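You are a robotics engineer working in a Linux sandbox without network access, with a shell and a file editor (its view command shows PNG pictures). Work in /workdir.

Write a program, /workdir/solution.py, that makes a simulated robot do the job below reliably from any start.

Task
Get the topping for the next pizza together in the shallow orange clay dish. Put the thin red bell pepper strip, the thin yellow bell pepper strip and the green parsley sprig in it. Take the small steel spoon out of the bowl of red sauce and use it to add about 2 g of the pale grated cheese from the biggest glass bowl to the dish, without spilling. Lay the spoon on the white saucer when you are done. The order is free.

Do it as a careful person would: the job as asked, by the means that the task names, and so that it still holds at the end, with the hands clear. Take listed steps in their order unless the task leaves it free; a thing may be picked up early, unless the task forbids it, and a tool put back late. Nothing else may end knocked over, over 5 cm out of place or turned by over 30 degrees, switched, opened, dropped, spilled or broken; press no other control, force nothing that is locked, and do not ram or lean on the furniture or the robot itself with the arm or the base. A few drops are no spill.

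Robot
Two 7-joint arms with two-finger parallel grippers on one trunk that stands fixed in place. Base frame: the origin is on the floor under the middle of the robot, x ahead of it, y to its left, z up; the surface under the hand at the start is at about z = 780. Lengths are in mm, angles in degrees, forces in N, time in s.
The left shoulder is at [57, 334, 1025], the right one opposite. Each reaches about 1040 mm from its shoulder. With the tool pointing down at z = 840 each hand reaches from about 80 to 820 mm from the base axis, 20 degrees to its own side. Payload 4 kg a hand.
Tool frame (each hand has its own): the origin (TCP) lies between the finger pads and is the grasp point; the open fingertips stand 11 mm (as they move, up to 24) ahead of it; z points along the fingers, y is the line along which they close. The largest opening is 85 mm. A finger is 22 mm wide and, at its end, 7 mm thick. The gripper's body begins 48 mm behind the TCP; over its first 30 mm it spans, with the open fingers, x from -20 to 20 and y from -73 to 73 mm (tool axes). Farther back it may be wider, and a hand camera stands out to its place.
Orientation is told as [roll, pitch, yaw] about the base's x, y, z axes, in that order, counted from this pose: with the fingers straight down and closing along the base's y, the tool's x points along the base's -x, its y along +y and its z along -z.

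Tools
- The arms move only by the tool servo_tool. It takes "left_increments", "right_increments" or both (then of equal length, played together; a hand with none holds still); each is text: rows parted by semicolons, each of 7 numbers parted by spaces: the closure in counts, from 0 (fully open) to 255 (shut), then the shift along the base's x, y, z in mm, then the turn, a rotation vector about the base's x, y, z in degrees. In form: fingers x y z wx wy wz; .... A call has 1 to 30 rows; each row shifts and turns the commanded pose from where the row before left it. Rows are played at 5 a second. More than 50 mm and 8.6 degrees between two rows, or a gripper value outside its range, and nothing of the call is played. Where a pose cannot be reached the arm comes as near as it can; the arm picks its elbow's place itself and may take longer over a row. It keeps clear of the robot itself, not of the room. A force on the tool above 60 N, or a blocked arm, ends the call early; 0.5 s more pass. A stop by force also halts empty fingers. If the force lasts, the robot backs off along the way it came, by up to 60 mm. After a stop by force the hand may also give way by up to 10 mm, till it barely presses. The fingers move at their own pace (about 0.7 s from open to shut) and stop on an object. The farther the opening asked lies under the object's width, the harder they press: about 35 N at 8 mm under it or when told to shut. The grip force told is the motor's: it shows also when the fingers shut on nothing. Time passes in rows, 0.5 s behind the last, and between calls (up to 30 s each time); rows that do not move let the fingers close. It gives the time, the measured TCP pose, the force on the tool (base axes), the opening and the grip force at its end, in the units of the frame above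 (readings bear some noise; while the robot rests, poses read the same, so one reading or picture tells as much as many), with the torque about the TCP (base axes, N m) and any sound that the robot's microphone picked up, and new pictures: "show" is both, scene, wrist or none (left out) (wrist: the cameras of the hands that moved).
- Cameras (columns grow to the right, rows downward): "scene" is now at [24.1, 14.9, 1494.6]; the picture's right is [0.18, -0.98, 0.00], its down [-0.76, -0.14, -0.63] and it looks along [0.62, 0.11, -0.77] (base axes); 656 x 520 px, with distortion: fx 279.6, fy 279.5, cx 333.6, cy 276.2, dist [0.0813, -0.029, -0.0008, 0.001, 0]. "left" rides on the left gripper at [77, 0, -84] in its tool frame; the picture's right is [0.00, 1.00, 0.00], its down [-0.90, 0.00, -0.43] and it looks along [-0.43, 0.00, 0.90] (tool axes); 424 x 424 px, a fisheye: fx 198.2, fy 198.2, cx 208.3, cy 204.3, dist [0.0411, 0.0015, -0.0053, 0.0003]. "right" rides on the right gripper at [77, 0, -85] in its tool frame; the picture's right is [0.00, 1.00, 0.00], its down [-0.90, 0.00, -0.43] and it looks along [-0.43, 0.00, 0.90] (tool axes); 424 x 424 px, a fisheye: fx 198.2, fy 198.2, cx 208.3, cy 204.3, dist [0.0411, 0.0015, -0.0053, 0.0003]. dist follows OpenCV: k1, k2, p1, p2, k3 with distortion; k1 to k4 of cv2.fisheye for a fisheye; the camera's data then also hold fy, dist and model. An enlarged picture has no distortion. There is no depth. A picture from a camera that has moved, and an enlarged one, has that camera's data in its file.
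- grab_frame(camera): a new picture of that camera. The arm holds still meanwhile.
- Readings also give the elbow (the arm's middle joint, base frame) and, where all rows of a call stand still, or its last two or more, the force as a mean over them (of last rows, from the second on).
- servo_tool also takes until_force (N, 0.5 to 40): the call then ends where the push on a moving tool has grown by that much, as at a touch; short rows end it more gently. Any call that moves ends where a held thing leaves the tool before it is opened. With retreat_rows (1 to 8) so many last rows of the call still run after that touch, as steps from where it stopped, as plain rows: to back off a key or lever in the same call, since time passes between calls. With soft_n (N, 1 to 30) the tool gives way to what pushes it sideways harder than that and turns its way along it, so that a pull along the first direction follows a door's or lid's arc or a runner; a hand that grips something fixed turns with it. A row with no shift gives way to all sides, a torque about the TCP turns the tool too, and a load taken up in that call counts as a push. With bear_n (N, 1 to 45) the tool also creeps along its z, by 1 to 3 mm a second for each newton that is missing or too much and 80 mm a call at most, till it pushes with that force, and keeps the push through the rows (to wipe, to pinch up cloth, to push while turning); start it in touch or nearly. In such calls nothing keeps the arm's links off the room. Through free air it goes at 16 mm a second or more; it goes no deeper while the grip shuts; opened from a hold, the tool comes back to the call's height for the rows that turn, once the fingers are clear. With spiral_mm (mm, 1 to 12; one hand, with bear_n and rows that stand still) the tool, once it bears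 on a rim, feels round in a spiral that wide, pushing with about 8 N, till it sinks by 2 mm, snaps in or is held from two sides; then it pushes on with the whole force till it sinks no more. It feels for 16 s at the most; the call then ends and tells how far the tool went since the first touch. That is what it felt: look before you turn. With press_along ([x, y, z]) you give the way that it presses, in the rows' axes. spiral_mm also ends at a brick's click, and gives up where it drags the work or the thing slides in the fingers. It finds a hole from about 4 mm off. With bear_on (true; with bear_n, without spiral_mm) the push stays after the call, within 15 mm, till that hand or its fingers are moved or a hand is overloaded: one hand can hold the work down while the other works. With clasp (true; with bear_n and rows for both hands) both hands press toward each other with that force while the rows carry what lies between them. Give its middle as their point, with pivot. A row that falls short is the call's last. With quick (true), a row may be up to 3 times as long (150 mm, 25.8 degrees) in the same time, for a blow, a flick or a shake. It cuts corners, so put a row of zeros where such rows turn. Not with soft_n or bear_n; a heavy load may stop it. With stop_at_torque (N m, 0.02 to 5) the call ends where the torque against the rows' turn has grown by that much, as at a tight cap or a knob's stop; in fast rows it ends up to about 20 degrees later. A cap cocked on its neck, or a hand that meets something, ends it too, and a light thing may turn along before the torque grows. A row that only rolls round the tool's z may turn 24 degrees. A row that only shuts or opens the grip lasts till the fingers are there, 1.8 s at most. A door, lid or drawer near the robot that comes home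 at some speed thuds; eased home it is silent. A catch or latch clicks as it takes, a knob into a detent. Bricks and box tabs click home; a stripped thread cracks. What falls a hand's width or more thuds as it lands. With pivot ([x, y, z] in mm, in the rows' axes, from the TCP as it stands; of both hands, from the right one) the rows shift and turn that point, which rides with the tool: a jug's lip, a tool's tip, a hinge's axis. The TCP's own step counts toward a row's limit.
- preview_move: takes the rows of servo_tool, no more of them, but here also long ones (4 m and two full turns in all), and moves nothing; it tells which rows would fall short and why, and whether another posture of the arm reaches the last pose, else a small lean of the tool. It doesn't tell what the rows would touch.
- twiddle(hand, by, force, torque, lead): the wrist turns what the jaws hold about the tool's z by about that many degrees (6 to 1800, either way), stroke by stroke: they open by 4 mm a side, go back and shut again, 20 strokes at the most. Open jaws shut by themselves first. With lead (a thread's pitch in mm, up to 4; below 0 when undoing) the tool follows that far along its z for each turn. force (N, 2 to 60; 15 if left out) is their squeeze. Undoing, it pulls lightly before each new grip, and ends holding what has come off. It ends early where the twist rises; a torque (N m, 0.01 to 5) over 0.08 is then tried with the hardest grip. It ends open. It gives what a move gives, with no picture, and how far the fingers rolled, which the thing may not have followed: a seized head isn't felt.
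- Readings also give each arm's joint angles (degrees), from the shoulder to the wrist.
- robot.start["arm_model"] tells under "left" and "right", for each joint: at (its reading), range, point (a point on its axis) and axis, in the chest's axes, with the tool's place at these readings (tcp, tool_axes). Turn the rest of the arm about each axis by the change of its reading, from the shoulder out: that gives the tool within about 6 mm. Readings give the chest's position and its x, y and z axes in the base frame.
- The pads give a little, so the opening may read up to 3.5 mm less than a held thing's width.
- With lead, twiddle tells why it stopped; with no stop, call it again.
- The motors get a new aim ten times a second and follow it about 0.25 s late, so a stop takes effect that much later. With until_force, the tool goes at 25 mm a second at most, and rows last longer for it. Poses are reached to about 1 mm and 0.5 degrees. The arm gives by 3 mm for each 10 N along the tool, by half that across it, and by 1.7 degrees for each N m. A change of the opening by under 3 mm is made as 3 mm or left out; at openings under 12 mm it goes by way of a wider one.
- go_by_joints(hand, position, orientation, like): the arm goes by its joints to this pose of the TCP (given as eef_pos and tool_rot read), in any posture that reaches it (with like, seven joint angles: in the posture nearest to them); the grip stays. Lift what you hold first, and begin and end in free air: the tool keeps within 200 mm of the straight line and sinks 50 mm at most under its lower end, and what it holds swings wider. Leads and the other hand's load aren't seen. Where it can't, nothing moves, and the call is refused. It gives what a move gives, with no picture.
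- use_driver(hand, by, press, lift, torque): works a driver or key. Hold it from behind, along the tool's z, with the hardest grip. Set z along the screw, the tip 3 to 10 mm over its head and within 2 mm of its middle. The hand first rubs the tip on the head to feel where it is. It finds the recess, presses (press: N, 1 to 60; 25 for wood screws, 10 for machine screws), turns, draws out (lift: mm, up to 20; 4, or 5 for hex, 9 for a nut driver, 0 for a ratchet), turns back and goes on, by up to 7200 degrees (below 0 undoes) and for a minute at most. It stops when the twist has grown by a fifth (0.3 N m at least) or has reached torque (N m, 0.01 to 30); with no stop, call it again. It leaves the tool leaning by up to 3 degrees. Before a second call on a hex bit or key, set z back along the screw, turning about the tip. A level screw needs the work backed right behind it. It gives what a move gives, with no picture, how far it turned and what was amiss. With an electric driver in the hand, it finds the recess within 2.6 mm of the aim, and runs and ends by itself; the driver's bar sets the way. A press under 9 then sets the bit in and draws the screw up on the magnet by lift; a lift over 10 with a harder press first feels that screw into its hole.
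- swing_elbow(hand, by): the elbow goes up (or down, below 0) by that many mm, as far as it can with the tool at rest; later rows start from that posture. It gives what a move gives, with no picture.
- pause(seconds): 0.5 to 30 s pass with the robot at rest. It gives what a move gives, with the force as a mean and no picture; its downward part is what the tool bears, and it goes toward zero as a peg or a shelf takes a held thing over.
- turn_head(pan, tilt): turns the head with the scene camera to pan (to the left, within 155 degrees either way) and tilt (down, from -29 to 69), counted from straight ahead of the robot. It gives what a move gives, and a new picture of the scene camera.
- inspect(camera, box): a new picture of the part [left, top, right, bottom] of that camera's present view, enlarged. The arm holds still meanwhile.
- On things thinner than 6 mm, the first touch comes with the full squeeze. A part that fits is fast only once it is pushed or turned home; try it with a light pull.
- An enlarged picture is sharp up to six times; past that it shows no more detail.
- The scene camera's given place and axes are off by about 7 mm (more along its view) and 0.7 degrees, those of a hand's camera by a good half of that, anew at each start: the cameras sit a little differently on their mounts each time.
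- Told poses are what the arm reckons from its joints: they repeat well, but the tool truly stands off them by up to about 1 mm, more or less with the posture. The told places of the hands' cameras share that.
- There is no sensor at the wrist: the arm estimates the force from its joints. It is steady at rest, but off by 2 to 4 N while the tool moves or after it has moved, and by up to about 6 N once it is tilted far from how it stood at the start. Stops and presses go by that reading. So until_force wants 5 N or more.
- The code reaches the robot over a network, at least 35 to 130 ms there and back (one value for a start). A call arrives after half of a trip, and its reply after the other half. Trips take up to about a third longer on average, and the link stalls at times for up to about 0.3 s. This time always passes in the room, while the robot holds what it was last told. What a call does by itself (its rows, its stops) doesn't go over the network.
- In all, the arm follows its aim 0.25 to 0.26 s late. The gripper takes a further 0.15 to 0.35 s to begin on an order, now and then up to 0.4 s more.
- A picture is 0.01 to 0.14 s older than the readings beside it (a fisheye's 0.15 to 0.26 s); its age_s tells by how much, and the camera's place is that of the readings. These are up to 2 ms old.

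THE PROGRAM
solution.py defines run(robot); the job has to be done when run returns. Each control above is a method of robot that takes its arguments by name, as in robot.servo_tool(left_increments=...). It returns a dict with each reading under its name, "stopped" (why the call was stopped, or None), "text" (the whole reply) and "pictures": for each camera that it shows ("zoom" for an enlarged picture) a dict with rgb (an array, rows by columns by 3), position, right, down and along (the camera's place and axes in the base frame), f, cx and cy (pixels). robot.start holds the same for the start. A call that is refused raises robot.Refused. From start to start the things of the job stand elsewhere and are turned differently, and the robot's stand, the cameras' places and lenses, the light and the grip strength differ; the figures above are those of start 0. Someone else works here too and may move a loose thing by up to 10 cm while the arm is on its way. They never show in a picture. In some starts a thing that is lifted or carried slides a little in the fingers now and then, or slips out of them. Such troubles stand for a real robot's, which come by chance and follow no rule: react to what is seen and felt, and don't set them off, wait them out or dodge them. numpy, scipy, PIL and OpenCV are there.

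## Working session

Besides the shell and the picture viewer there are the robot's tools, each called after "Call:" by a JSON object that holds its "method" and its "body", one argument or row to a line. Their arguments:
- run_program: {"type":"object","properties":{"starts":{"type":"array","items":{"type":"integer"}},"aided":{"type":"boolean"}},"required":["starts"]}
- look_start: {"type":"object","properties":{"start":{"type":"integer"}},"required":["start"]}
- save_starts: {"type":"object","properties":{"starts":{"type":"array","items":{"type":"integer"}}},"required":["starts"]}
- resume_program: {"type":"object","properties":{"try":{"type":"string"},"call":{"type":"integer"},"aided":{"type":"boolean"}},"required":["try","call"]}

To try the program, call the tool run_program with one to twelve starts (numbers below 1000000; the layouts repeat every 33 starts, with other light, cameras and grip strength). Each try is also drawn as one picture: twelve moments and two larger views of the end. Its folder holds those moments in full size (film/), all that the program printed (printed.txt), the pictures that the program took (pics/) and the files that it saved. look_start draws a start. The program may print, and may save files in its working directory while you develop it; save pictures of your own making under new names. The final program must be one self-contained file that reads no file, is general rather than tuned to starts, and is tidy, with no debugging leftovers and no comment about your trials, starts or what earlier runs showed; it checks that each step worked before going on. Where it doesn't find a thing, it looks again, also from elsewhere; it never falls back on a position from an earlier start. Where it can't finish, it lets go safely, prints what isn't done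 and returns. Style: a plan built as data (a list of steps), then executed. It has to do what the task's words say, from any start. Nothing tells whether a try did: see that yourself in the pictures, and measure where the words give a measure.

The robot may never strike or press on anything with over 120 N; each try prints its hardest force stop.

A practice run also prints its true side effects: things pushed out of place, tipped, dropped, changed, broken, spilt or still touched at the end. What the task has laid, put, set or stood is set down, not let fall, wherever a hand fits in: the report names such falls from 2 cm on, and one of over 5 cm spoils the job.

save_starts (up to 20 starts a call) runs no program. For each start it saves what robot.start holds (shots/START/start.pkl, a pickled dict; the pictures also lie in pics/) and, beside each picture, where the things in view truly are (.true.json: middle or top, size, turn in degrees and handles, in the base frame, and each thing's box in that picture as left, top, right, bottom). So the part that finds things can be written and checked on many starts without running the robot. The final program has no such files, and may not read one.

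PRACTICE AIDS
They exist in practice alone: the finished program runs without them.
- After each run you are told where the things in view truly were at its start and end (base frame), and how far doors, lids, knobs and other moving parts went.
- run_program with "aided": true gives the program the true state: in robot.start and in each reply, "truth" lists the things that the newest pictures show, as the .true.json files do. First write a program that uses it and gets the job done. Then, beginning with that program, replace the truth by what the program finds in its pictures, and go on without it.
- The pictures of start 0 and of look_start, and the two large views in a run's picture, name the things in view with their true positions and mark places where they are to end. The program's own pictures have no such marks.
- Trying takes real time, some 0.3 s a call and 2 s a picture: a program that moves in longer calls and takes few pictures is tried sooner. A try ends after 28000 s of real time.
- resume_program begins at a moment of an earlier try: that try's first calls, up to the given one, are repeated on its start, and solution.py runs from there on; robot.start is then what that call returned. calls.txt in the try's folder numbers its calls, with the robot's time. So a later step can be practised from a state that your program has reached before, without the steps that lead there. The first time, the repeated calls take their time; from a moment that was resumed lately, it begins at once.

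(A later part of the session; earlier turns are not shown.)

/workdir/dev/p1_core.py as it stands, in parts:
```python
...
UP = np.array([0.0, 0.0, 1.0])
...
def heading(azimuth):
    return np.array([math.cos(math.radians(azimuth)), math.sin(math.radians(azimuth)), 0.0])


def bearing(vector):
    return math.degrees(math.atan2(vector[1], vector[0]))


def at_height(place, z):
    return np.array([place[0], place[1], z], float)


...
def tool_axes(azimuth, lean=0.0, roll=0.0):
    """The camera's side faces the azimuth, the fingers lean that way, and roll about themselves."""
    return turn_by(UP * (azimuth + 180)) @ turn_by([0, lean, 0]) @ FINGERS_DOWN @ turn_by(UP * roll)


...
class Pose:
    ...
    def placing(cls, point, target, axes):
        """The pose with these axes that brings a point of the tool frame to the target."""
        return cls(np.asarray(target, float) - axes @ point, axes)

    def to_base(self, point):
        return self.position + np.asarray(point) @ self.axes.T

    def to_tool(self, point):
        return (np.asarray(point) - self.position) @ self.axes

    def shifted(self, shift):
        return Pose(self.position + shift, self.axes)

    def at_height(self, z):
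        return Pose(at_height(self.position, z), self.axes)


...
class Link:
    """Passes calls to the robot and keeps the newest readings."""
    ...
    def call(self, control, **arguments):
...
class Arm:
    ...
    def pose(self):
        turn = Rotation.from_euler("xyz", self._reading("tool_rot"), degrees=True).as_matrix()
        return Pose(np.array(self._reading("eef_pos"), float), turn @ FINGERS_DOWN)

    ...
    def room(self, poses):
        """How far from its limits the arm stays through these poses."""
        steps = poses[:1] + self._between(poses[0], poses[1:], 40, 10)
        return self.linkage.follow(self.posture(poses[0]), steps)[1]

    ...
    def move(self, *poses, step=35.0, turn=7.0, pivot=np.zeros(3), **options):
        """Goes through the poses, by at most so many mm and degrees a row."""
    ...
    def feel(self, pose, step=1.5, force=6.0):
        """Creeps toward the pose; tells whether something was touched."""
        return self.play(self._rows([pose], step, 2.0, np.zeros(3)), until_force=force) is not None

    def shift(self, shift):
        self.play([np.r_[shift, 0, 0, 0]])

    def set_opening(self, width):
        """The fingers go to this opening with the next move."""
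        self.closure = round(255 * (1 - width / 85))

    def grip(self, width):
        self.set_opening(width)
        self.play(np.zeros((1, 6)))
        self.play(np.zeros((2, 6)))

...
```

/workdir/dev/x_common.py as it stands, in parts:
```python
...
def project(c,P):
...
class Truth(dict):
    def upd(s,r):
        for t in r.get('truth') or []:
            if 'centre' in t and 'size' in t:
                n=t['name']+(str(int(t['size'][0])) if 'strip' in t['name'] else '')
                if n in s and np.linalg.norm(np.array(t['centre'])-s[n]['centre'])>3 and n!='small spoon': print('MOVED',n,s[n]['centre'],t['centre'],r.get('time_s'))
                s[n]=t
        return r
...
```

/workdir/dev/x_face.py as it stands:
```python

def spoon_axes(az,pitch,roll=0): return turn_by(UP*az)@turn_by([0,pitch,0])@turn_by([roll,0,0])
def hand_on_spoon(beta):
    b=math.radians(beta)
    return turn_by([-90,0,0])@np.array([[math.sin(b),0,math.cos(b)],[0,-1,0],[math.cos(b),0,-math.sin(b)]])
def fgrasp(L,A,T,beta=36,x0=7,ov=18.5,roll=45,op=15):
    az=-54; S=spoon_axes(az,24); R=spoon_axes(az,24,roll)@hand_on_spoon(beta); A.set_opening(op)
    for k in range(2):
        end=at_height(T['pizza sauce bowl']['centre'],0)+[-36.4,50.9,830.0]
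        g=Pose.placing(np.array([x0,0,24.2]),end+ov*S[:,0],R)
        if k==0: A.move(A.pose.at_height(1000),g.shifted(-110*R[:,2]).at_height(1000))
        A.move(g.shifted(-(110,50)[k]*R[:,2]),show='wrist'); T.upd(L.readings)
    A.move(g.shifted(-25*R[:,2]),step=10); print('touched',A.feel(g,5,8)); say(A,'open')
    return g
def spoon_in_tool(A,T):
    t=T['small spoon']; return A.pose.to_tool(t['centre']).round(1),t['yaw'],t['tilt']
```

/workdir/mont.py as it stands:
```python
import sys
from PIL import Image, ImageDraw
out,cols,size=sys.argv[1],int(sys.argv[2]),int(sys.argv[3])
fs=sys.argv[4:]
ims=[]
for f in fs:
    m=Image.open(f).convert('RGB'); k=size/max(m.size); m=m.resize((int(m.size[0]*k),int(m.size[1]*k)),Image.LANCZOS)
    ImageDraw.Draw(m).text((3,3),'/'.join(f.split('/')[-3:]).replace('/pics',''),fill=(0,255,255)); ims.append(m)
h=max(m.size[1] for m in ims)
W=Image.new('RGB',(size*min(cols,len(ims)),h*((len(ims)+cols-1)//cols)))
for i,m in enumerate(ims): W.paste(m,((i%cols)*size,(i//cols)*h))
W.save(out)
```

Call:
{"method": "run_program", "body": {
  "starts": [1,4,6],
  "aided": true
}}

```text
start 1: the program ran to its end; ended at 110 s after 62 calls; force stops 0; side effects: none; picture: runs/021_start1/film.png
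truly, at the start (base frame, mm): bell pepper strip middle [427.0, 167.0, 782.0], turned -54.0 degrees; clay dish middle [590.0, -90.0, 793.0], turned -90.0 degrees; parsley sprig middle [376.0, -378.0, 784.0], turned 85.0 degrees; small spoon middle [518.0, -274.0, 806.0], turned 126.0 degrees; grated cheese bowl middle [543.0, 85.0, 807.0], turned 29.0 degrees; saucer top [593.0, 351.0, 784.0], turned -158.0 degrees; pizza sauce bowl middle [530.0, -290.0, 799.0], turned 90.0 degrees; saucer middle [593.0, 351.0, 788.0], turned -158.0 degrees; chilli flake bowl middle [773.0, 68.0, 795.0], turned -90.0 degrees; sweetcorn bowl middle [705.0, -256.0, 799.0], turned -90.0 degrees; diced tomato bowl middle [721.0, -178.0, 799.0], turned -90.0 degrees
truly, at the end (base frame, mm): bell pepper strip middle [427.0, 167.0, 782.0], turned -54.0 degrees; clay dish middle [590.0, -90.0, 793.0], turned -90.0 degrees; bell pepper strip middle [602.0, -202.0, 782.0], turned 152.0 degrees; parsley sprig middle [376.0, -378.0, 784.0], turned 85.0 degrees; small spoon middle [579.0, 356.0, 790.0], turned 155.0 degrees; grated cheese bowl middle [543.0, 85.0, 807.0], turned 29.0 degrees; saucer top [593.0, 351.0, 784.0], turned -158.0 degrees; saucer middle [593.0, 351.0, 788.0], turned -158.0 degrees; pan support middle [853.0, 416.0, 883.0], turned -90.0 degrees; pizza sauce bowl middle [530.0, -290.0, 799.0], turned 90.0 degrees; frying pan middle [914.0, 476.0, 929.0], turned 46.0 degrees; gas stove middle [873.0, 432.0, 833.0], turned -90.0 degrees; bread slice middle [776.0, -426.0, 813.0]
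touched False
open t 15.1 [497.5, -234.4, 838.2] [42.3, 16.6, 162.8] F [1.4, -1.2, -1.3] w 15.2 gf 0.1 J [26, 56, -23, 82, -45, 24, 28]
lifted 20.5 w 2.7 [24.1 -5.8 52. ] 126.0 49 J6 36
pre az-55 23.4 w 2.7 [24.6 -5.2 52.2] 123.0 44 J6 72
SCOOP 811 16 29.3 w 2.7 [24.5 -5.7 52.2] 123.0 10 J6 72
carried az-65 33.0 w 2.7 [23.6 -5.5 52.6] 113.0 3 J6 75
dumped 39.5 w 2.7 [24.4 -5.5 52.8] 114.0 51 J6 72
pre az-55 41.3 w 2.7 [24.5 -6.3 52.5] 123.0 44 J6 75
SCOOP 809 16 47.4 w 2.7 [24.  -5.8 52.4] 122.0 10 J6 78
carried az-65 50.8 w 2.3 [26.3 -5.8 55.2] 113.0 3 J6 80
dumped 57.4 w 2.0 [27.  -5.9 56.9] 114.0 51 J6 75
pre az-55 59.3 w 2.0 [26.7 -5.9 57.6] 122.0 45 J6 78
SCOOP 811 16 65.4 w 2.0 [26.8 -5.9 56.8] 122.0 10 J6 81
carried az-65 68.7 w 2.0 [27.1 -5.9 56.8] 112.0 3 J6 82
dumped 75.4 w 2.0 [26.8 -6.  57. ] 114.0 51 J6 78
pre az-55 77.2 w 2.0 [26.8 -6.1 57.3] 123.0 45 J6 83
SCOOP 809 16 83.2 w 2.0 [27.1 -6.1 57.4] 122.0 10 J6 91
carried az-65 87.2 w 2.0 [27.  -6.1 57.6] 112.0 2 J6 88
dumped 94.5 w 2.0 [27.2 -5.4 57.3] 115.0 52 J6 80
over saucer az-35 97.6 w 2.0 [27. -6. 57.] 145.0 47 J6 84
touch False [605.  341.3 785.9]
{'name': 'small spoon', 'centre': [579.0, 356.0, 790.0], 'size': [96.0, 24.0, 12.0], 'yaw': 155.0, 'tilt': 0, 'foot_top_z': [784.0, 797.0]} [593.0, 351.0, 788.0]

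start 4: the program ran to its end; ended at 108 s after 62 calls; force stops 0; side effects: none; picture: runs/021_start4/film.png
truly, at the start (base frame, mm): clay dish middle [640.0, -140.0, 793.0], turned -90.0 degrees; bell pepper strip middle [440.0, -44.0, 782.0], turned 68.0 degrees; parsley sprig middle [513.0, -439.0, 784.0], turned 106.0 degrees; small spoon middle [568.0, -324.0, 806.0], turned 126.0 degrees; grated cheese bowl middle [579.0, 46.0, 807.0], turned -93.0 degrees; saucer top [535.0, 317.0, 784.0], turned -4.0 degrees; pizza sauce bowl middle [580.0, -340.0, 799.0], turned 90.0 degrees; sweetcorn bowl middle [755.0, -306.0, 799.0], turned -90.0 degrees; saucer middle [535.0, 317.0, 788.0], turned -4.0 degrees; diced tomato bowl middle [771.0, -228.0, 799.0], turned -90.0 degrees; bread slice middle [826.0, -476.0, 813.0]; bread slice middle [844.0, -458.0, 800.0]; serving board middle [864.0, -444.0, 788.0], turned -61.0 degrees; olive bowl middle [878.0, -255.0, 803.0], turned -90.0 degrees
truly, at the end (base frame, mm): clay dish middle [640.0, -140.0, 793.0], turned -90.0 degrees; parsley sprig middle [513.0, -439.0, 784.0], turned 106.0 degrees; small spoon middle [521.0, 325.0, 791.0], turned 143.0 degrees; grated cheese bowl middle [579.0, 46.0, 807.0], turned -93.0 degrees; saucer top [535.0, 317.0, 784.0], turned -4.0 degrees; saucer middle [535.0, 317.0, 788.0], turned -4.0 degrees; pizza sauce bowl middle [580.0, -340.0, 799.0], turned 90.0 degrees; pan support middle [903.0, 366.0, 883.0], turned -90.0 degrees
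touched False
open t 14.2 [546.8, -283.7, 837.6] [42.5, 16.7, 162.9] F [1.4, 1.5, 0.0] w 14.4 gf 0.1 J [30, 62, -21, 63, -33, 32, 13]
lifted 19.6 w 2.8 [23.5 -5.  48.8] 126.0 49 J6 44
pre az-55 22.7 w 2.8 [23.7 -5.1 48.6] 126.0 43 J6 69
SCOOP 811 16 28.6 w 2.8 [24.7 -5.2 50.8] 125.0 9 J6 64
carried az-65 32.7 w 2.8 [24.7 -5.1 50.1] 115.0 2 J6 74
dumped 39.4 w 2.8 [24.4 -5.8 50.2] 116.0 50 J6 75
pre az-55 41.3 w 2.4 [26.7 -5.6 53.2] 125.0 45 J6 72
SCOOP 811 10 47.4 w 2.4 [26.2 -6.3 53.3] 124.0 10 J6 72
carried az-65 51.0 w 2.4 [26.7 -5.5 53.5] 114.0 3 J6 76
dumped 57.6 w 2.4 [26.5 -6.4 53.5] 116.0 51 J6 76
pre az-55 59.4 w 2.4 [26.2 -6.  53.3] 125.0 45 J6 75
SCOOP 813 16 65.3 w 2.4 [26.4 -6.4 53.8] 124.0 10 J6 73
carried az-65 69.0 w 2.4 [26.2 -5.7 53.5] 114.0 3 J6 77
dumped 75.5 w 2.4 [26.6 -6.1 55.3] 115.0 51 J6 78
pre az-55 77.3 w 2.4 [27.  -6.5 55.1] 124.0 44 J6 78
SCOOP 811 16 83.5 w 2.0 [29.3 -6.3 58.4] 123.0 10 J6 81
carried az-65 87.7 w 2.0 [29.9 -5.9 59.9] 113.0 3 J6 81
dumped 94.2 w 2.0 [30.3 -6.2 60. ] 116.0 52 J6 81
over saucer az-45 97.4 w 2.0 [30.4 -6.6 60. ] 135.0 47 J6 82
touch False [545.4 306.2 785.7]
{'name': 'small spoon', 'centre': [521.0, 325.0, 791.0], 'size': [96.0, 24.0, 12.0], 'yaw': 143.0, 'tilt': 1, 'foot_top_z': [784.0, 798.0]} [535.0, 317.0, 788.0]

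start 6: the program ran to its end; ended at 120 s after 62 calls; force stops 0; side effects: none; picture: runs/021_start6/film.png
truly, at the start (base frame, mm): bell pepper strip middle [412.0, 222.0, 782.0], turned 74.0 degrees; clay dish middle [473.0, -159.0, 793.0], turned 18.0 degrees; bell pepper strip middle [399.0, 124.0, 782.0], turned -156.0 degrees; parsley sprig middle [379.0, -381.0, 784.0], turned 146.0 degrees; small spoon middle [518.0, -324.0, 806.0], turned 126.0 degrees; grated cheese bowl middle [593.0, 35.0, 807.0], turned 43.0 degrees; saucer top [570.0, 236.0, 784.0], turned 135.0 degrees; pizza sauce bowl middle [530.0, -340.0, 799.0], turned 90.0 degrees; saucer middle [570.0, 236.0, 788.0], turned 135.0 degrees; sweetcorn bowl middle [705.0, -306.0, 799.0], turned -90.0 degrees; diced tomato bowl middle [721.0, -228.0, 799.0], turned -90.0 degrees; olive bowl middle [828.0, -255.0, 803.0], turned -90.0 degrees; chilli flake bowl middle [773.0, 18.0, 795.0], turned -90.0 degrees; bread slice middle [776.0, -476.0, 813.0]; pizza seasoning bowl middle [830.0, -85.0, 795.0], turned -90.0 degrees
truly, at the end (base frame, mm): bell pepper strip middle [412.0, 222.0, 782.0], turned 74.0 degrees; clay dish middle [473.0, -159.0, 793.0], turned 18.0 degrees; bell pepper strip middle [399.0, 124.0, 782.0], turned -156.0 degrees; parsley sprig middle [379.0, -381.0, 784.0], turned 146.0 degrees; small spoon middle [560.0, 245.0, 790.0], turned 138.0 degrees; grated cheese bowl middle [593.0, 35.0, 807.0], turned 43.0 degrees; saucer top [570.0, 236.0, 784.0], turned 136.0 degrees; saucer middle [570.0, 236.0, 788.0], turned 136.0 degrees; pizza sauce bowl middle [530.0, -340.0, 799.0], turned 90.0 degrees; pan support middle [853.0, 366.0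, 883.0], turned -90.0 degrees; frying pan middle [914.0, 426.0, 929.0], turned 46.0 degrees; gas stove middle [873.0, 382.0, 833.0], turned -90.0 degrees; chilli flake bowl middle [773.0, 18.0, 795.0], turned -90.0 degrees; bread slice middle [776.0, -476.0, 813.0]; sweetcorn bowl middle [705.0, -306.0, 799.0], turned -90.0 degrees
touched False
open t 14.8 [498.3, -283.6, 837.9] [42.0, 16.4, 162.5] F [0.5, -0.4, 1.5] w 14.8 gf 0.0 J [37, 57, -11, 73, -53, 30, 26]
lifted 20.6 w 2.9 [23.4 -5.4 50.1] 125.0 49 J6 40
pre az-45 23.8 w 2.9 [23.2 -4.9 49.9] 133.0 44 J6 67
SCOOP 811 10 30.1 w 2.9 [23.3 -5.3 50.1] 134.0 9 J6 71
carried az-65 34.9 w 2.9 [24.1 -6.6 51.1] 113.0 2 J6 71
dumped 42.0 w 2.9 [23.9 -5.4 50.9] 115.0 50 J6 63
pre az-45 44.3 w 2.9 [25.  -5.7 52.8] 133.0 44 J6 73
SCOOP 811 16 50.6 w 2.9 [24.6 -6.4 52.5] 133.0 10 J6 84
carried az-65 55.5 w 2.9 [24.6 -7.  53.3] 113.0 3 J6 84
dumped 62.7 w 2.9 [24.5 -5.8 52.5] 115.0 51 J6 69
pre az-45 65.1 w 2.9 [25.4 -6.  52.8] 134.0 44 J6 79
SCOOP 811 16 71.5 w 2.9 [24.9 -6.2 52.3] 133.0 10 J6 93
carried az-65 76.2 w 2.9 [24.5 -6.8 52.9] 113.0 3 J6 93
dumped 83.3 w 2.3 [25.8 -6.7 54.8] 115.0 51 J6 72
pre az-45 86.3 w 2.3 [26.  -6.8 54.6] 133.0 45 J6 83
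SCOOP 813 16 92.5 w 2.3 [26.2 -6.3 55.1] 132.0 10 J6 98
carried az-65 98.3 w 2.3 [26.1 -6.1 54.4] 113.0 2 J6 93
dumped 105.3 w 2.3 [25.9 -6.2 55.3] 115.0 51 J6 73
over saucer az-55 108.5 w 2.3 [25.4 -7.1 54.9] 125.0 46 J6 95
touch False [578.2 223.6 785.7]
{'name': 'small spoon', 'centre': [560.0, 245.0, 790.0], 'size': [96.0, 24.0, 12.0], 'yaw': 138.0, 'tilt': 1, 'foot_top_z': [783.0, 797.0]} [570.0, 236.0, 788.0]
```

```bash
cd /workdir && python3 mont.py /tmp/m.png 4 480 $(ls runs/021_start1/pics/*zoom.png | head -16) && python3 mont.py /tmp/m2.png 4 480 $(ls runs/021_start4/pics/*zoom.png | head -16)
```

```text
(no output)
```

View /tmp/m.png

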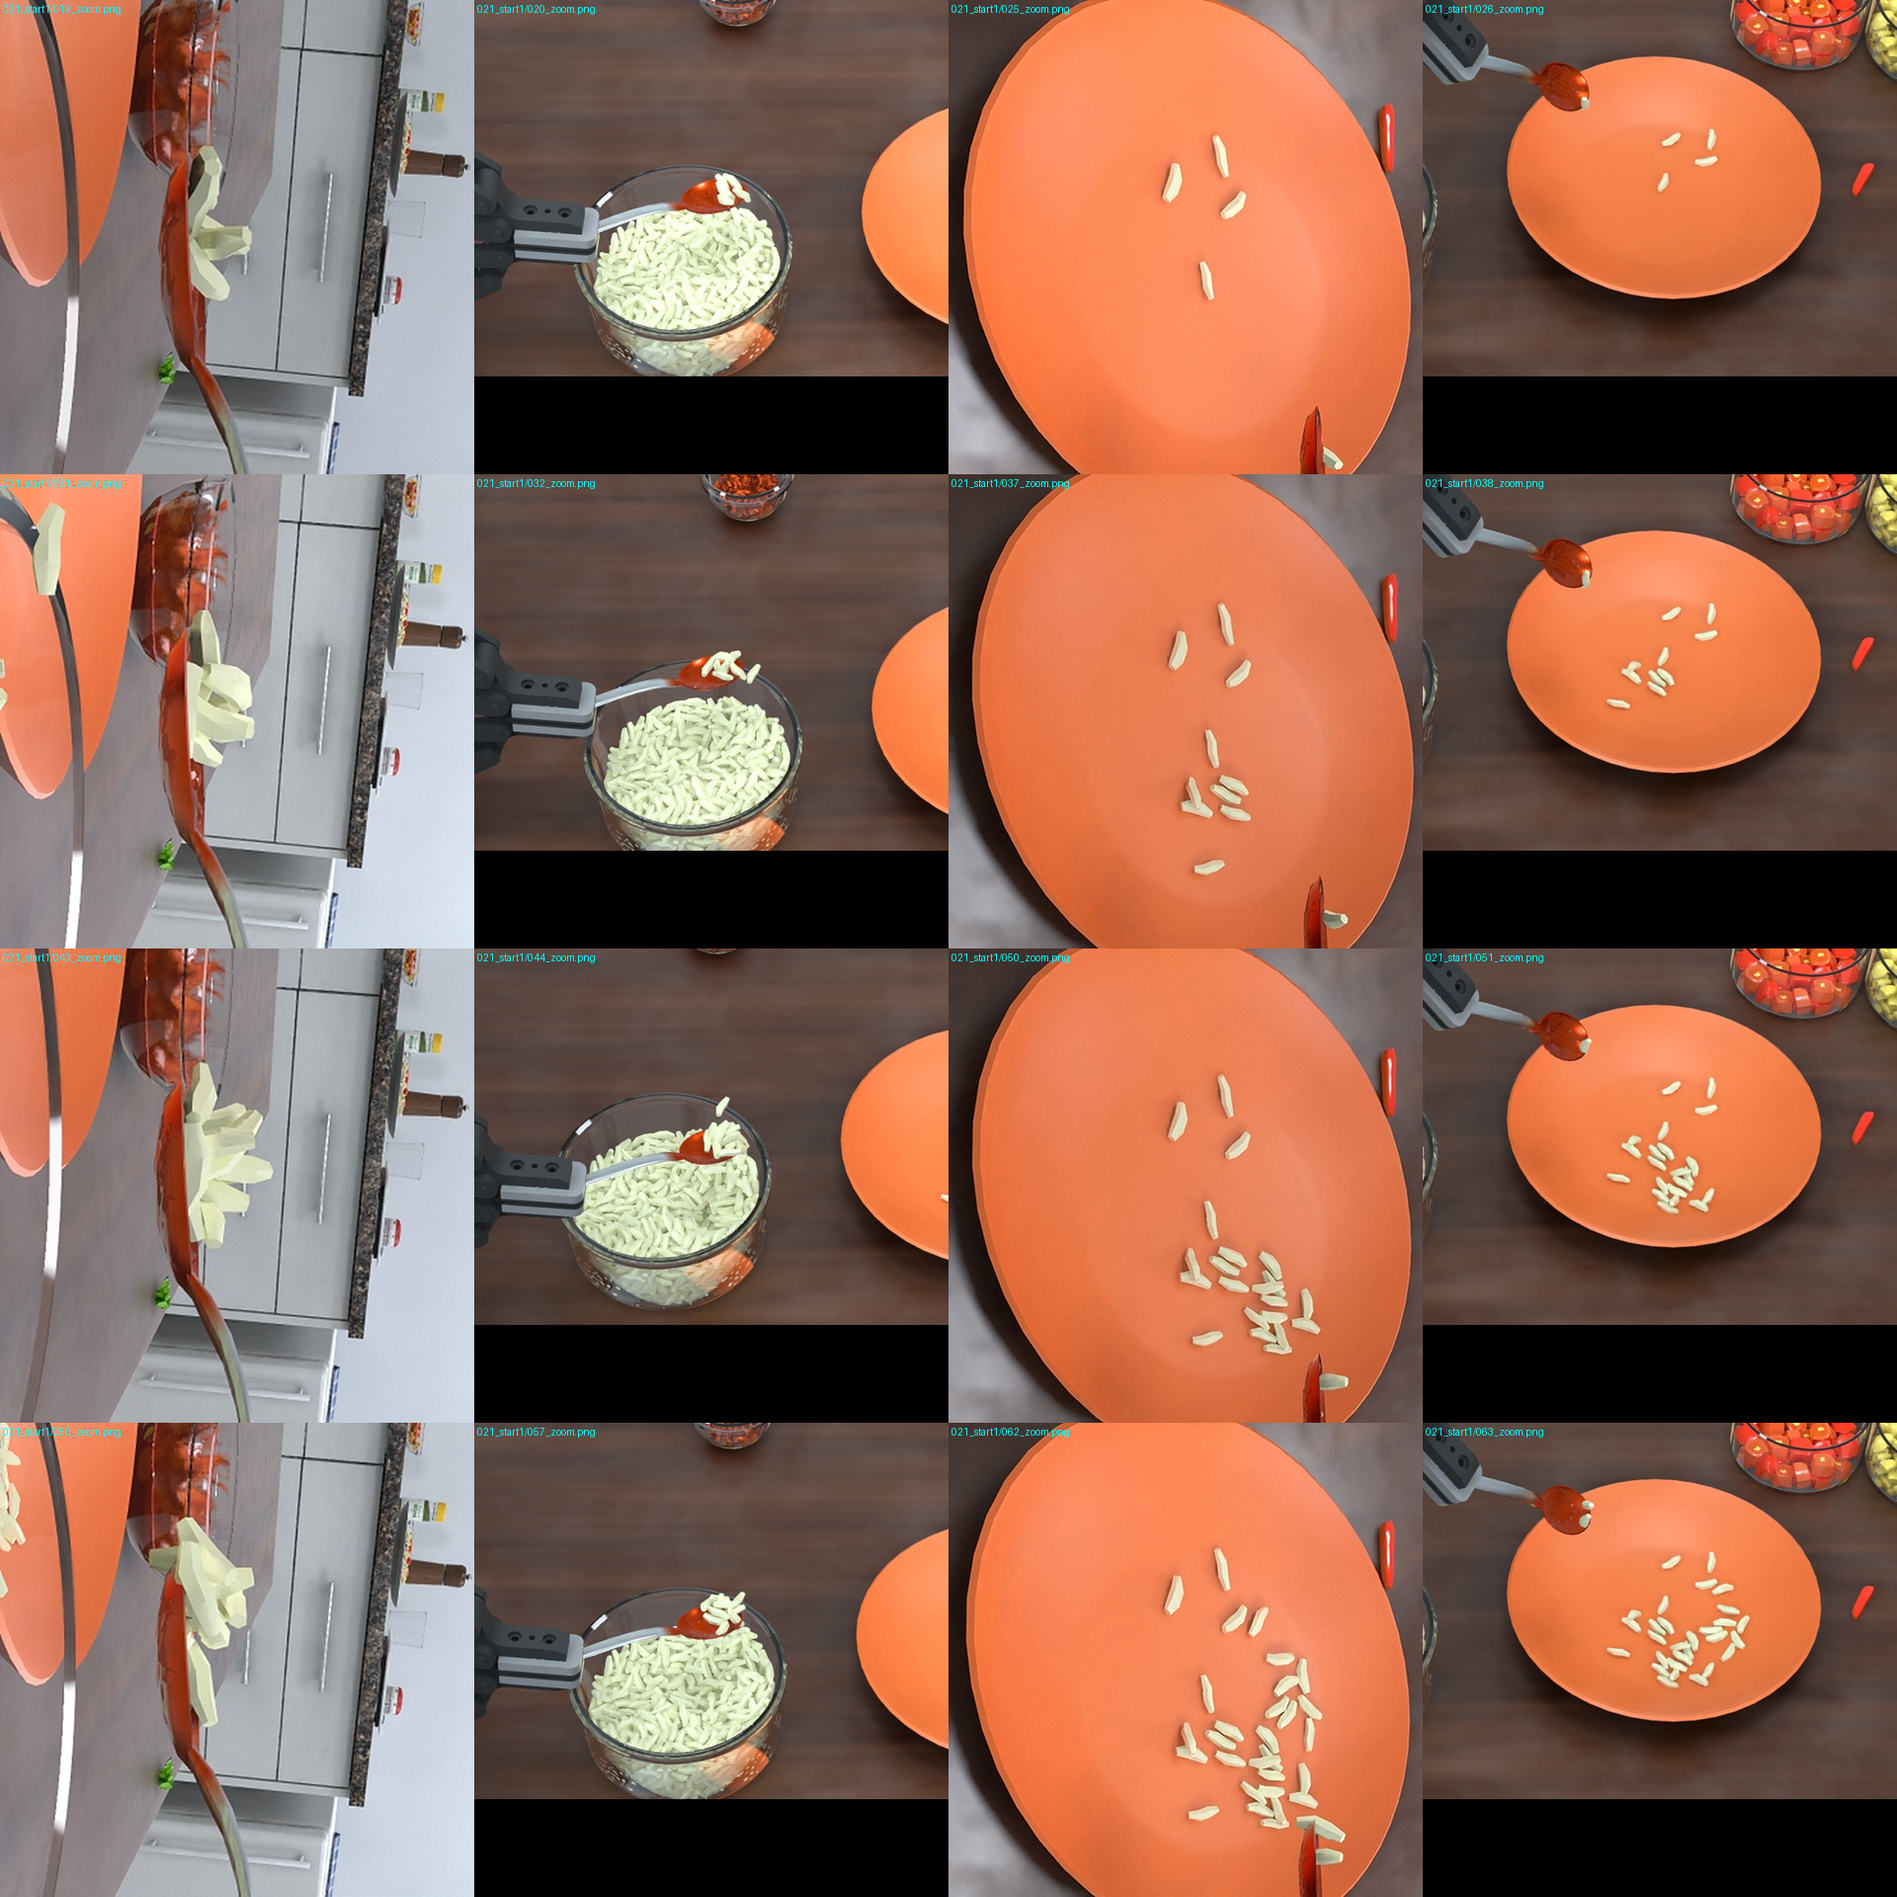

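```bash
cd /workdir
cat > dev/e19.py <<'EOF'
import pickle
H=hand_on_spoon(36); C=np.array([42.8,-7.5,75.6])
def fp(c,az,h,z,t,roll=0): return Pose.placing(C,at_height(c,z)+h*heading(az),spoon_axes(az,t-1,roll)@H)
def run(robot):
    D=[]
    try: job(robot,D)
    except Setback as e: print('SETBACK',e)
    finally: pickle.dump(D,open('data.pkl','wb'))
def job(robot,D):
    L=Link(robot); A=Arm(L,'left'); B=Arm(L,'right'); T=Truth(); T.upd(robot.start)
    rng=np.random.default_rng(int(abs(robot.start['left_eef_pos'][0]*1000+robot.start['right_eef_pos'][1]*10)))
    mount={}
    for X in (A,B):
        c=robot.start['pictures'][X.side]; mount[X.side]=(X.pose.to_tool(c['position']),[np.array(c[k])@X.pose.axes for k in ('right','down','along')],c)
    def cam(X):
        p,ax,c=mount[X.side]; return dict(c,position=X.pose.to_base(p),**{k:X.pose.axes@a for k,a in zip(('right','down','along'),ax)})
    def shot(tag,X,P,r):
        c=sc if X is None else cam(X); P=np.array(P,float); u,v=project(c,P)[0]; half=c['f']*r/np.linalg.norm(P-c['position']); h,w=c['rgb'].shape[:2]
        box=[int(max(0,u-half*w/h)),int(max(0,v-half)),int(min(w,u+half*w/h)),int(min(h,v+half))]
        z=L.call('inspect',camera='scene' if X is None else X.side,box=box)['pictures']['zoom']
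        D.append(dict(tag=tag,side=X and X.side,pic=z,pose=X and (X.pose.position,X.pose.axes),width=X and X.width,truth=dict(T),aim=P))
    def see(X=None): T.upd(L.call('grab_frame',camera=X.side if X else 'scene'))
    def park(X): X.move(X.pose.at_height(max(X.pose.position[2],950)),Pose(np.array([420,520*X.sign,1050.]),tool_axes(-120*X.sign)))
    def over_dish(X,q,z):
        az=bearing(np.array(q)-X.linkage.points[1])
        for lean in (0,8,16,24,32):
            f=lambda z:Pose.placing(np.array([0,0,24.2]),at_height(q,z+11*math.sin(math.radians(lean))),tool_axes(az,lean))
            if X.room([f(900),f(788)])>12: break
        return f(z),lean
    park(B); park(A)
    sc=T.upd(L.call('turn_head',pan=0,tilt=55))['pictures']['scene']
    for y in (330,0,-330): shot('tile',None,[520,y,780],225)
    for X in (B,A):
        X.set_opening(15); p,lean=over_dish(X,T['clay dish']['centre'],900); X.move(p.at_height(1000),p,show='wrist'); T.upd(L.readings)
        shot('dish',X,at_height(T['clay dish']['centre'],800),115)
        p,lean=over_dish(X,T['clay dish']['centre'],860); p=p.shifted(45*p.axes[:,0]); X.move(p); shot('fingers',X,p.to_base([11,0,24]),26)
        if X is B: park(B)
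    for attempt in range(3):
        t=T['small spoon']; az=t['yaw']-180; S=spoon_axes(az,t['tilt']); R=spoon_axes(az,24,45)@H; A.set_opening(15)
        def G():
            t=T['small spoon']; S=spoon_axes(t['yaw']-180,t['tilt']); return Pose.placing(np.array([7,0,24.2]),np.array(t['centre'])+S@[-47.5+19,0,5.0],R)
        A.move(A.pose.at_height(940),G().shifted(-110*R[:,2]).at_height(940),G().shifted(-110*R[:,2]),show='wrist'); T.upd(L.readings)
        shot('sauce110',A,at_height(T['pizza sauce bowl']['centre'],805),90)
        A.move(G().shifted(-45*R[:,2]),show='wrist'); T.upd(L.readings); g=G(); shot('sauce45',A,g.to_base([7,0,24])+10*heading(az),50)
        A.move(g.shifted(-25*R[:,2]),step=10); A.feel(g,5,8); A.grip(0)
        try:
            A.move(g.shifted(30*UP),step=5); A.move(g.shifted(70*UP),step=10,show='wrist'); T.upd(L.readings); print('lifted',A.width,*spoon_in_tool(A,T)); break
        except Setback as e:
            print('SLIP spoon',L.readings['time_s'],(A.pose.position-g.position).round(),e); A.set_opening(15); A.move(g.shifted(70*UP),show='wrist'); T.upd(L.readings); print(T['small spoon'],T['pizza sauce bowl']['centre'])
            if T['small spoon']['tilt']<12: shot('fallen',A,T['small spoon']['centre'],80); return
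    def st(tag):
        T.upd(L.readings); m,yaw,tilt=spoon_in_tool(A,T); C[:]=m+[18.8,-2.5,25.9]; C[1]=-7.5
    best=lambda f:max(range(-65,-14,10),key=lambda az:A.room(f(az)))
    for k in range(2):
        c=T['grated cheese bowl']['centre']
        az=best(lambda az:[fp(c,az,-5,900,45),fp(c,az,0,810,45),fp(c,az,23,835,18),fp(c,az,23,895,0)])
        A.move(fp(c,az,-45,880,35,35),pivot=C,show='wrist'); st('pre'); c=T['grated cheese bowl']['centre']
        shot('cheese',A,at_height(c,813),80); shot('inhand',A,A.pose.to_base(C*[1,1,1]-[10,0,14]),45)
        zc=[809,811,813,815][rng.integers(4)]; ln=16; h1=21; c0=c; c=np.array(c)+heading(az+90)*(10,-10)[k]
        A.move(fp(c,az,h1-ln-6,850,45),fp(c,az,h1-ln-6,835,45),pivot=C)
        A.move(*[fp(c,az,*w) for w in [(h1-ln-6,zc+14,45),(h1-ln,zc+3,42),(h1-ln/2,zc,35),(h1,zc+1,28),(h1+1,zc+10,24),(h1-3,830,20)]],fp(c0,az,0,842,14),fp(c0,az,0,865,6),step=6,turn=3,pivot=C)
        A.move(fp(c0,az,0,905,0),step=12,turn=3,pivot=C,show='wrist'); st('load'); print('scoop',zc,A.width)
        shot('load',None,A.pose.to_base(C),90); shot('loadside',A,A.pose.to_base(C),30)
        d=T['clay dish']['centre']; q=np.array(d)+22*heading(-60+180*k)
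        az2=best(lambda az:[fp(q,az,0,895,0),fp(q,az,0,828,20,20),fp(q,az,0,812,18,80)])
        A.move(fp(q,az2,0,895,0),step=15,turn=3,pivot=C,show='wrist'); st('carried'); shot('dishbusy',None,at_height(d,790),130); d=T['clay dish']['centre']; q=np.array(d)+22*heading(-60+180*k)
        A.move(*[fp(q,az2,0,*w) for w in [(848,15,10),(828,20,20),(818,22,30),(812,22,45),(812,18,80)]],step=10,turn=5,pivot=C)
        A.move(fp(q,az2,0,840,25,60),fp(d,az2,-80,900,35,40),pivot=C)
        shot('counthand',A,at_height(d,786),70); shot('count',None,at_height(d,786),100)
    s=T['saucer']['centre']
    az=best(lambda az:[fp(s,az,15,900,16,45),fp(s,az,15,795,16,45)])
    A.move(fp(s,az,-50,890,30,45),pivot=C,show='wrist'); st('saucer'); s=T['saucer']['centre']; shot('saucer',A,at_height(s,790),100)
    A.move(fp(s,az,18,840,14,45),fp(s,az,18,803,14,45),step=20,pivot=C); A.feel(fp(s,az,18,792,14,45))
    A.grip(14); p=A.pose
    A.move(p.shifted(-30*p.axes[:,2]),step=6); A.move(p.shifted(-30*p.axes[:,2]+80*UP),show='wrist'); T.upd(L.readings); shot('laid',A,at_height(s,790),100)
    park(A); see()
    obst=lambda:[(np.array(t['centre'][:2]),t['size'][0]/2,t['foot_top_z'][1]) for n,t in T.items() if 'bowl' in n or n in('clay dish','saucer')]
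    def clearance(p,w):
        P=p.to_base(np.array([(x,sg*(w/2+y),24.2-b) for b,y,hx in [(0,7,11),(13,10,11),(26,13,11),(38,20,14),(53,36,18),(70,50,18)] for sg in(1,-1) for x in(-hx,0,hx)]))
        return min(np.maximum(np.linalg.norm(P[:,:2]-c,axis=1)-r,P[:,2]-z).min() for c,r,z in obst())
    for k,n in enumerate(['bell pepper strip23','bell pepper strip32','parsley sprig']):
        if n not in T: print('unseen',n); continue
        op,ask=(32,14) if 'pars' in n else (20,4)
        for attempt in range(3):
            def choose(arms):
                t=T[n]; out=[]
                for X in arms:
                    for dv in ((0,15,-15,30,-30) if k<2 else range(-90,90,30)):
                        for f in (0,180):
                            p=Pose(at_height(t['centre'],805),tool_axes(t['yaw']+dv+f)); out.append((min(X.room([p.at_height(880),p]),25)+3*min(clearance(p,op),8)-abs(dv)*0.3*(k<2),X,p,dv))
                return max(out,key=lambda o:o[0])
            sco,X,p,dv=choose((A,B)); X.set_opening(op)
            X.move(X.pose.at_height(max(900,X.pose.position[2])),p.at_height(900),p.at_height(875),show='wrist'); T.upd(L.readings); shot('hover'+n,X,T[n]['centre'],70)
            sco,X,p,dv=choose((X,)); X.move(p.at_height(875),p.at_height(845),show='wrist'); T.upd(L.readings)
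            X.move(p.at_height(813),step=12); X.feel(p.at_height(801)); zt=X.pose.position[2]; X.shift(2*UP); X.grip(ask); msg=f'{n} {X.side} dv{dv} room{X.room([p]):.0f} clear{clearance(p,op):.0f} z{zt:.1f} w{X.width} f{X.squeeze}'
            try:
                X.move(p.at_height(870),step=10); shot('held'+n,X,X.pose.to_base([0,0,22]),26); msg+=f' -> w{X.width} f{X.squeeze}'
                d=T['clay dish']['centre']; q=np.array(d)+38*heading(30+k*150)
                X.move(over_dish(X,q,860)[0],step=25,show='wrist'); T.upd(L.readings); shot('dishheld',X,at_height(d,800),115); d=T['clay dish']['centre']; q=np.array(d)+38*heading(30+k*150)
                X.move(over_dish(X,q,800)[0],step=15); touch=X.feel(over_dish(X,q,788)[0]); msg+=f' lean{over_dish(X,q,788)[1]} touch{touch} w{X.width}'
                X.grip(op-4); X.move(X.pose.at_height(890),step=15,show='wrist'); T.upd(L.readings); print(msg,'r',np.linalg.norm(np.array(T[n]['centre'][:2])-d[:2]).round())
                if np.linalg.norm(np.array(T[n]['centre'][:2])-d[:2])<80: break
            except Setback as e:
                print(msg,'SLIP',L.readings['time_s'],(X.pose.position-p.position).round(),e); X.set_opening(op); X.move(X.pose.at_height(890),show='wrist'); T.upd(L.readings); print(T[n]['centre'],T[n]['tilt'])
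            park(X)
        park(X)
    see(); shot('enddish',None,at_height(T['clay dish']['centre'],786),100); shot('endsaucer',None,at_height(T['saucer']['centre'],786),100)
EOF
cat dev/p1_core.py dev/x_common.py dev/x_face.py dev/e19.py > solution.py
```

```text
(no output)
```

Call:
{"method": "run_program", "body": {
  "starts": [0,9],
  "aided": true
}}

```text
start 0: the program ran to its end; ended at 208 s after 122 calls; force stops 0; side effects: none; picture: runs/022_start0/film.png
truly, at the start (base frame, mm): bell pepper strip middle [384.0, 206.0, 782.0], turned -28.0 degrees; clay dish middle [590.0, -140.0, 793.0], turned -90.0 degrees; bell pepper strip middle [486.0, -59.0, 782.0], turned 100.0 degrees; parsley sprig middle [398.0, -5.0, 784.0], turned -61.0 degrees; small spoon middle [518.0, -324.0, 806.0], turned 126.0 degrees; grated cheese bowl middle [511.0, 73.0, 807.0], turned -55.0 degrees; saucer top [506.0, 334.0, 784.0], turned 150.0 degrees; pizza sauce bowl middle [530.0, -340.0, 799.0], turned 90.0 degrees; diced tomato bowl middle [721.0, -228.0, 799.0], turned -90.0 degrees; sweetcorn bowl middle [705.0, -306.0, 799.0], turned -90.0 degrees; saucer middle [506.0, 334.0, 788.0], turned 150.0 degrees; olive bowl middle [828.0, -255.0, 803.0], turned -90.0 degrees; pizza seasoning bowl middle [830.0, -85.0, 795.0], turned -90.0 degrees; chilli flake bowl middle [773.0, 18.0, 795.0], turned -90.0 degrees; bread slice middle [776.0, -476.0, 813.0]
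truly, at the end (base frame, mm): bell pepper strip middle [552.0, -139.0, 787.0], turned 21.0 degrees; clay dish middle [590.0, -140.0, 793.0], turned -90.0 degrees; bell pepper strip middle [623.0, -121.0, 787.0], turned -39.0 degrees; parsley sprig middle [626.0, -161.0, 788.0], turned 48.0 degrees; small spoon middle [493.0, 343.0, 791.0], turned 140.0 degrees; grated cheese bowl middle [511.0, 73.0, 807.0], turned -55.0 degrees; saucer top [506.0, 334.0, 784.0], turned 150.0 degrees; pizza sauce bowl middle [530.0, -340.0, 799.0], turned 90.0 degrees; saucer middle [506.0, 334.0, 788.0], turned 150.0 degrees; bread slice middle [776.0, -476.0, 813.0]; sweetcorn bowl middle [705.0, -306.0, 799.0], turned -90.0 degrees
lifted 2.8 [22.9 -4.3 48.4] 127.0 49
scoop 811 2.8
scoop 813 2.8
MOVED bell pepper strip23 [486.0, -59.0, 782.0] [622.0, -121.0, 864.0] 130.8
MOVED bell pepper strip23 [622.0, -121.0, 864.0] [623.0, -121.0, 787.0] 138.9
bell pepper strip23 left dv0 room37 clear18 z804.1 w6.0 f6.4 -> w6.0 f6.5 lean8 touchFalse w5.6 r 38.0
MOVED bell pepper strip32 [384.0, 206.0, 782.0] [552.0, -139.0, 860.0] 164.1
MOVED bell pepper strip32 [552.0, -139.0, 860.0] [552.0, -139.0, 787.0] 171.7
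bell pepper strip32 right dv0 room55 clear54 z804.6 w6.0 f6.2 -> w6.0 f6.7 lean0 touchFalse w6.0 r 38.0
MOVED parsley sprig [398.0, -5.0, 784.0] [622.0, -159.0, 867.0] 194.3
MOVED parsley sprig [622.0, -159.0, 867.0] [626.0, -161.0, 788.0] 202.3
parsley sprig left dv-90 room47 clear69 z803.1 w15.6 f3.9 -> w15.6 f4.3 lean16 touchFalse w15.6 r 42.0

start 9: the program ran to its end; ended at 24 s after 12 calls; force stops 0; side effects: none; picture: runs/022_start9/film.png
truly, at the start (base frame, mm): bell pepper strip middle [416.0, 318.0, 782.0], turned 20.0 degrees; clay dish middle [640.0, -40.0, 793.0], turned -90.0 degrees; parsley sprig middle [632.0, 78.0, 784.0], turned 127.0 degrees; small spoon middle [568.0, -224.0, 806.0], turned 126.0 degrees; grated cheese bowl middle [607.0, 231.0, 807.0], turned -141.0 degrees; saucer top [543.0, 392.0, 784.0], turned 3.0 degrees; saucer middle [543.0, 392.0, 788.0], turned 3.0 degrees; pizza sauce bowl middle [580.0, -240.0, 799.0], turned 90.0 degrees; sweetcorn bowl middle [755.0, -206.0, 799.0], turned -90.0 degrees; diced tomato bowl middle [771.0, -128.0, 799.0], turned -90.0 degrees
truly, at the end (base frame, mm): bell pepper strip middle [416.0, 318.0, 782.0], turned 20.0 degrees; clay dish middle [640.0, -40.0, 793.0], turned -90.0 degrees; bell pepper strip middle [604.0, -151.0, 782.0], turned -23.0 degrees; parsley sprig middle [632.0, 78.0, 784.0], turned 127.0 degrees; small spoon middle [568.0, -224.0, 806.0], turned 126.0 degrees; grated cheese bowl middle [607.0, 231.0, 807.0], turned -141.0 degrees; saucer top [543.0, 392.0, 784.0], turned 3.0 degrees; diced tomato bowl middle [771.0, -128.0, 799.0], turned -90.0 degrees; sweetcorn bowl middle [755.0, -206.0, 799.0], turned -90.0 degrees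; pizza sauce bowl middle [580.0, -240.0, 799.0], turned 90.0 degrees; chilli flake bowl middle [823.0, 118.0, 795.0], turned -90.0 degrees; pizza seasoning bowl middle [880.0, 15.0, 795.0], turned -90.0 degrees; olive bowl middle [878.0, -155.0, 803.0], turned -90.0 degrees; oregano bowl middle [885.0, 77.0, 795.0], turned -90.0 degrees; cheese shred middle [959.0, -33.0, 798.0], turned 0.0 degrees; bread slice middle [826.0, -376.0, 813.0]
SETBACK the left arm fell short of its aim
```

```bash
cd /workdir && cat > dmont.py <<'EOF'
"""dmont.py out cols size tagregex rundirs... : montage of pictures in data.pkl"""
import sys,re,pickle,glob
from PIL import Image, ImageDraw
out,cols,size,rx=sys.argv[1],int(sys.argv[2]),int(sys.argv[3]),sys.argv[4]
ims=[]
for r in sys.argv[5:]:
    for i,d in enumerate(pickle.load(open(r+'/data.pkl','rb'))):
        if re.fullmatch(rx,d['tag']):
            m=Image.fromarray(d['pic']['rgb']); k=size/max(m.size); m=m.resize((int(m.size[0]*k),int(m.size[1]*k)),Image.LANCZOS)
            ImageDraw.Draw(m).text((3,3),f"{r.split('/')[-1]} {i} {d['tag']}",fill=(0,255,255)); ims.append(m)
h=max(m.size[1] for m in ims)
W=Image.new('RGB',(size*min(cols,len(ims)),h*((len(ims)+cols-1)//cols)))
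for i,m in enumerate(ims): W.paste(m,((i%cols)*size,(i//cols)*h))
W.save(out); print(len(ims))
EOF
ls runs/022_start0; python3 dmont.py /tmp/m.png 7 270 '.*' runs/022_start0; tail -5 runs/022_start9/calls.txt | cut -c1-200
```

```text
calls.txt
data.pkl
film
film.png
pics
printed.txt
solution.py
36
8 13.5 s inspect
9 14.5 s servo_tool
10 14.7 s inspect
11 19.5 s servo_tool
12 24.2 s servo_tool
```

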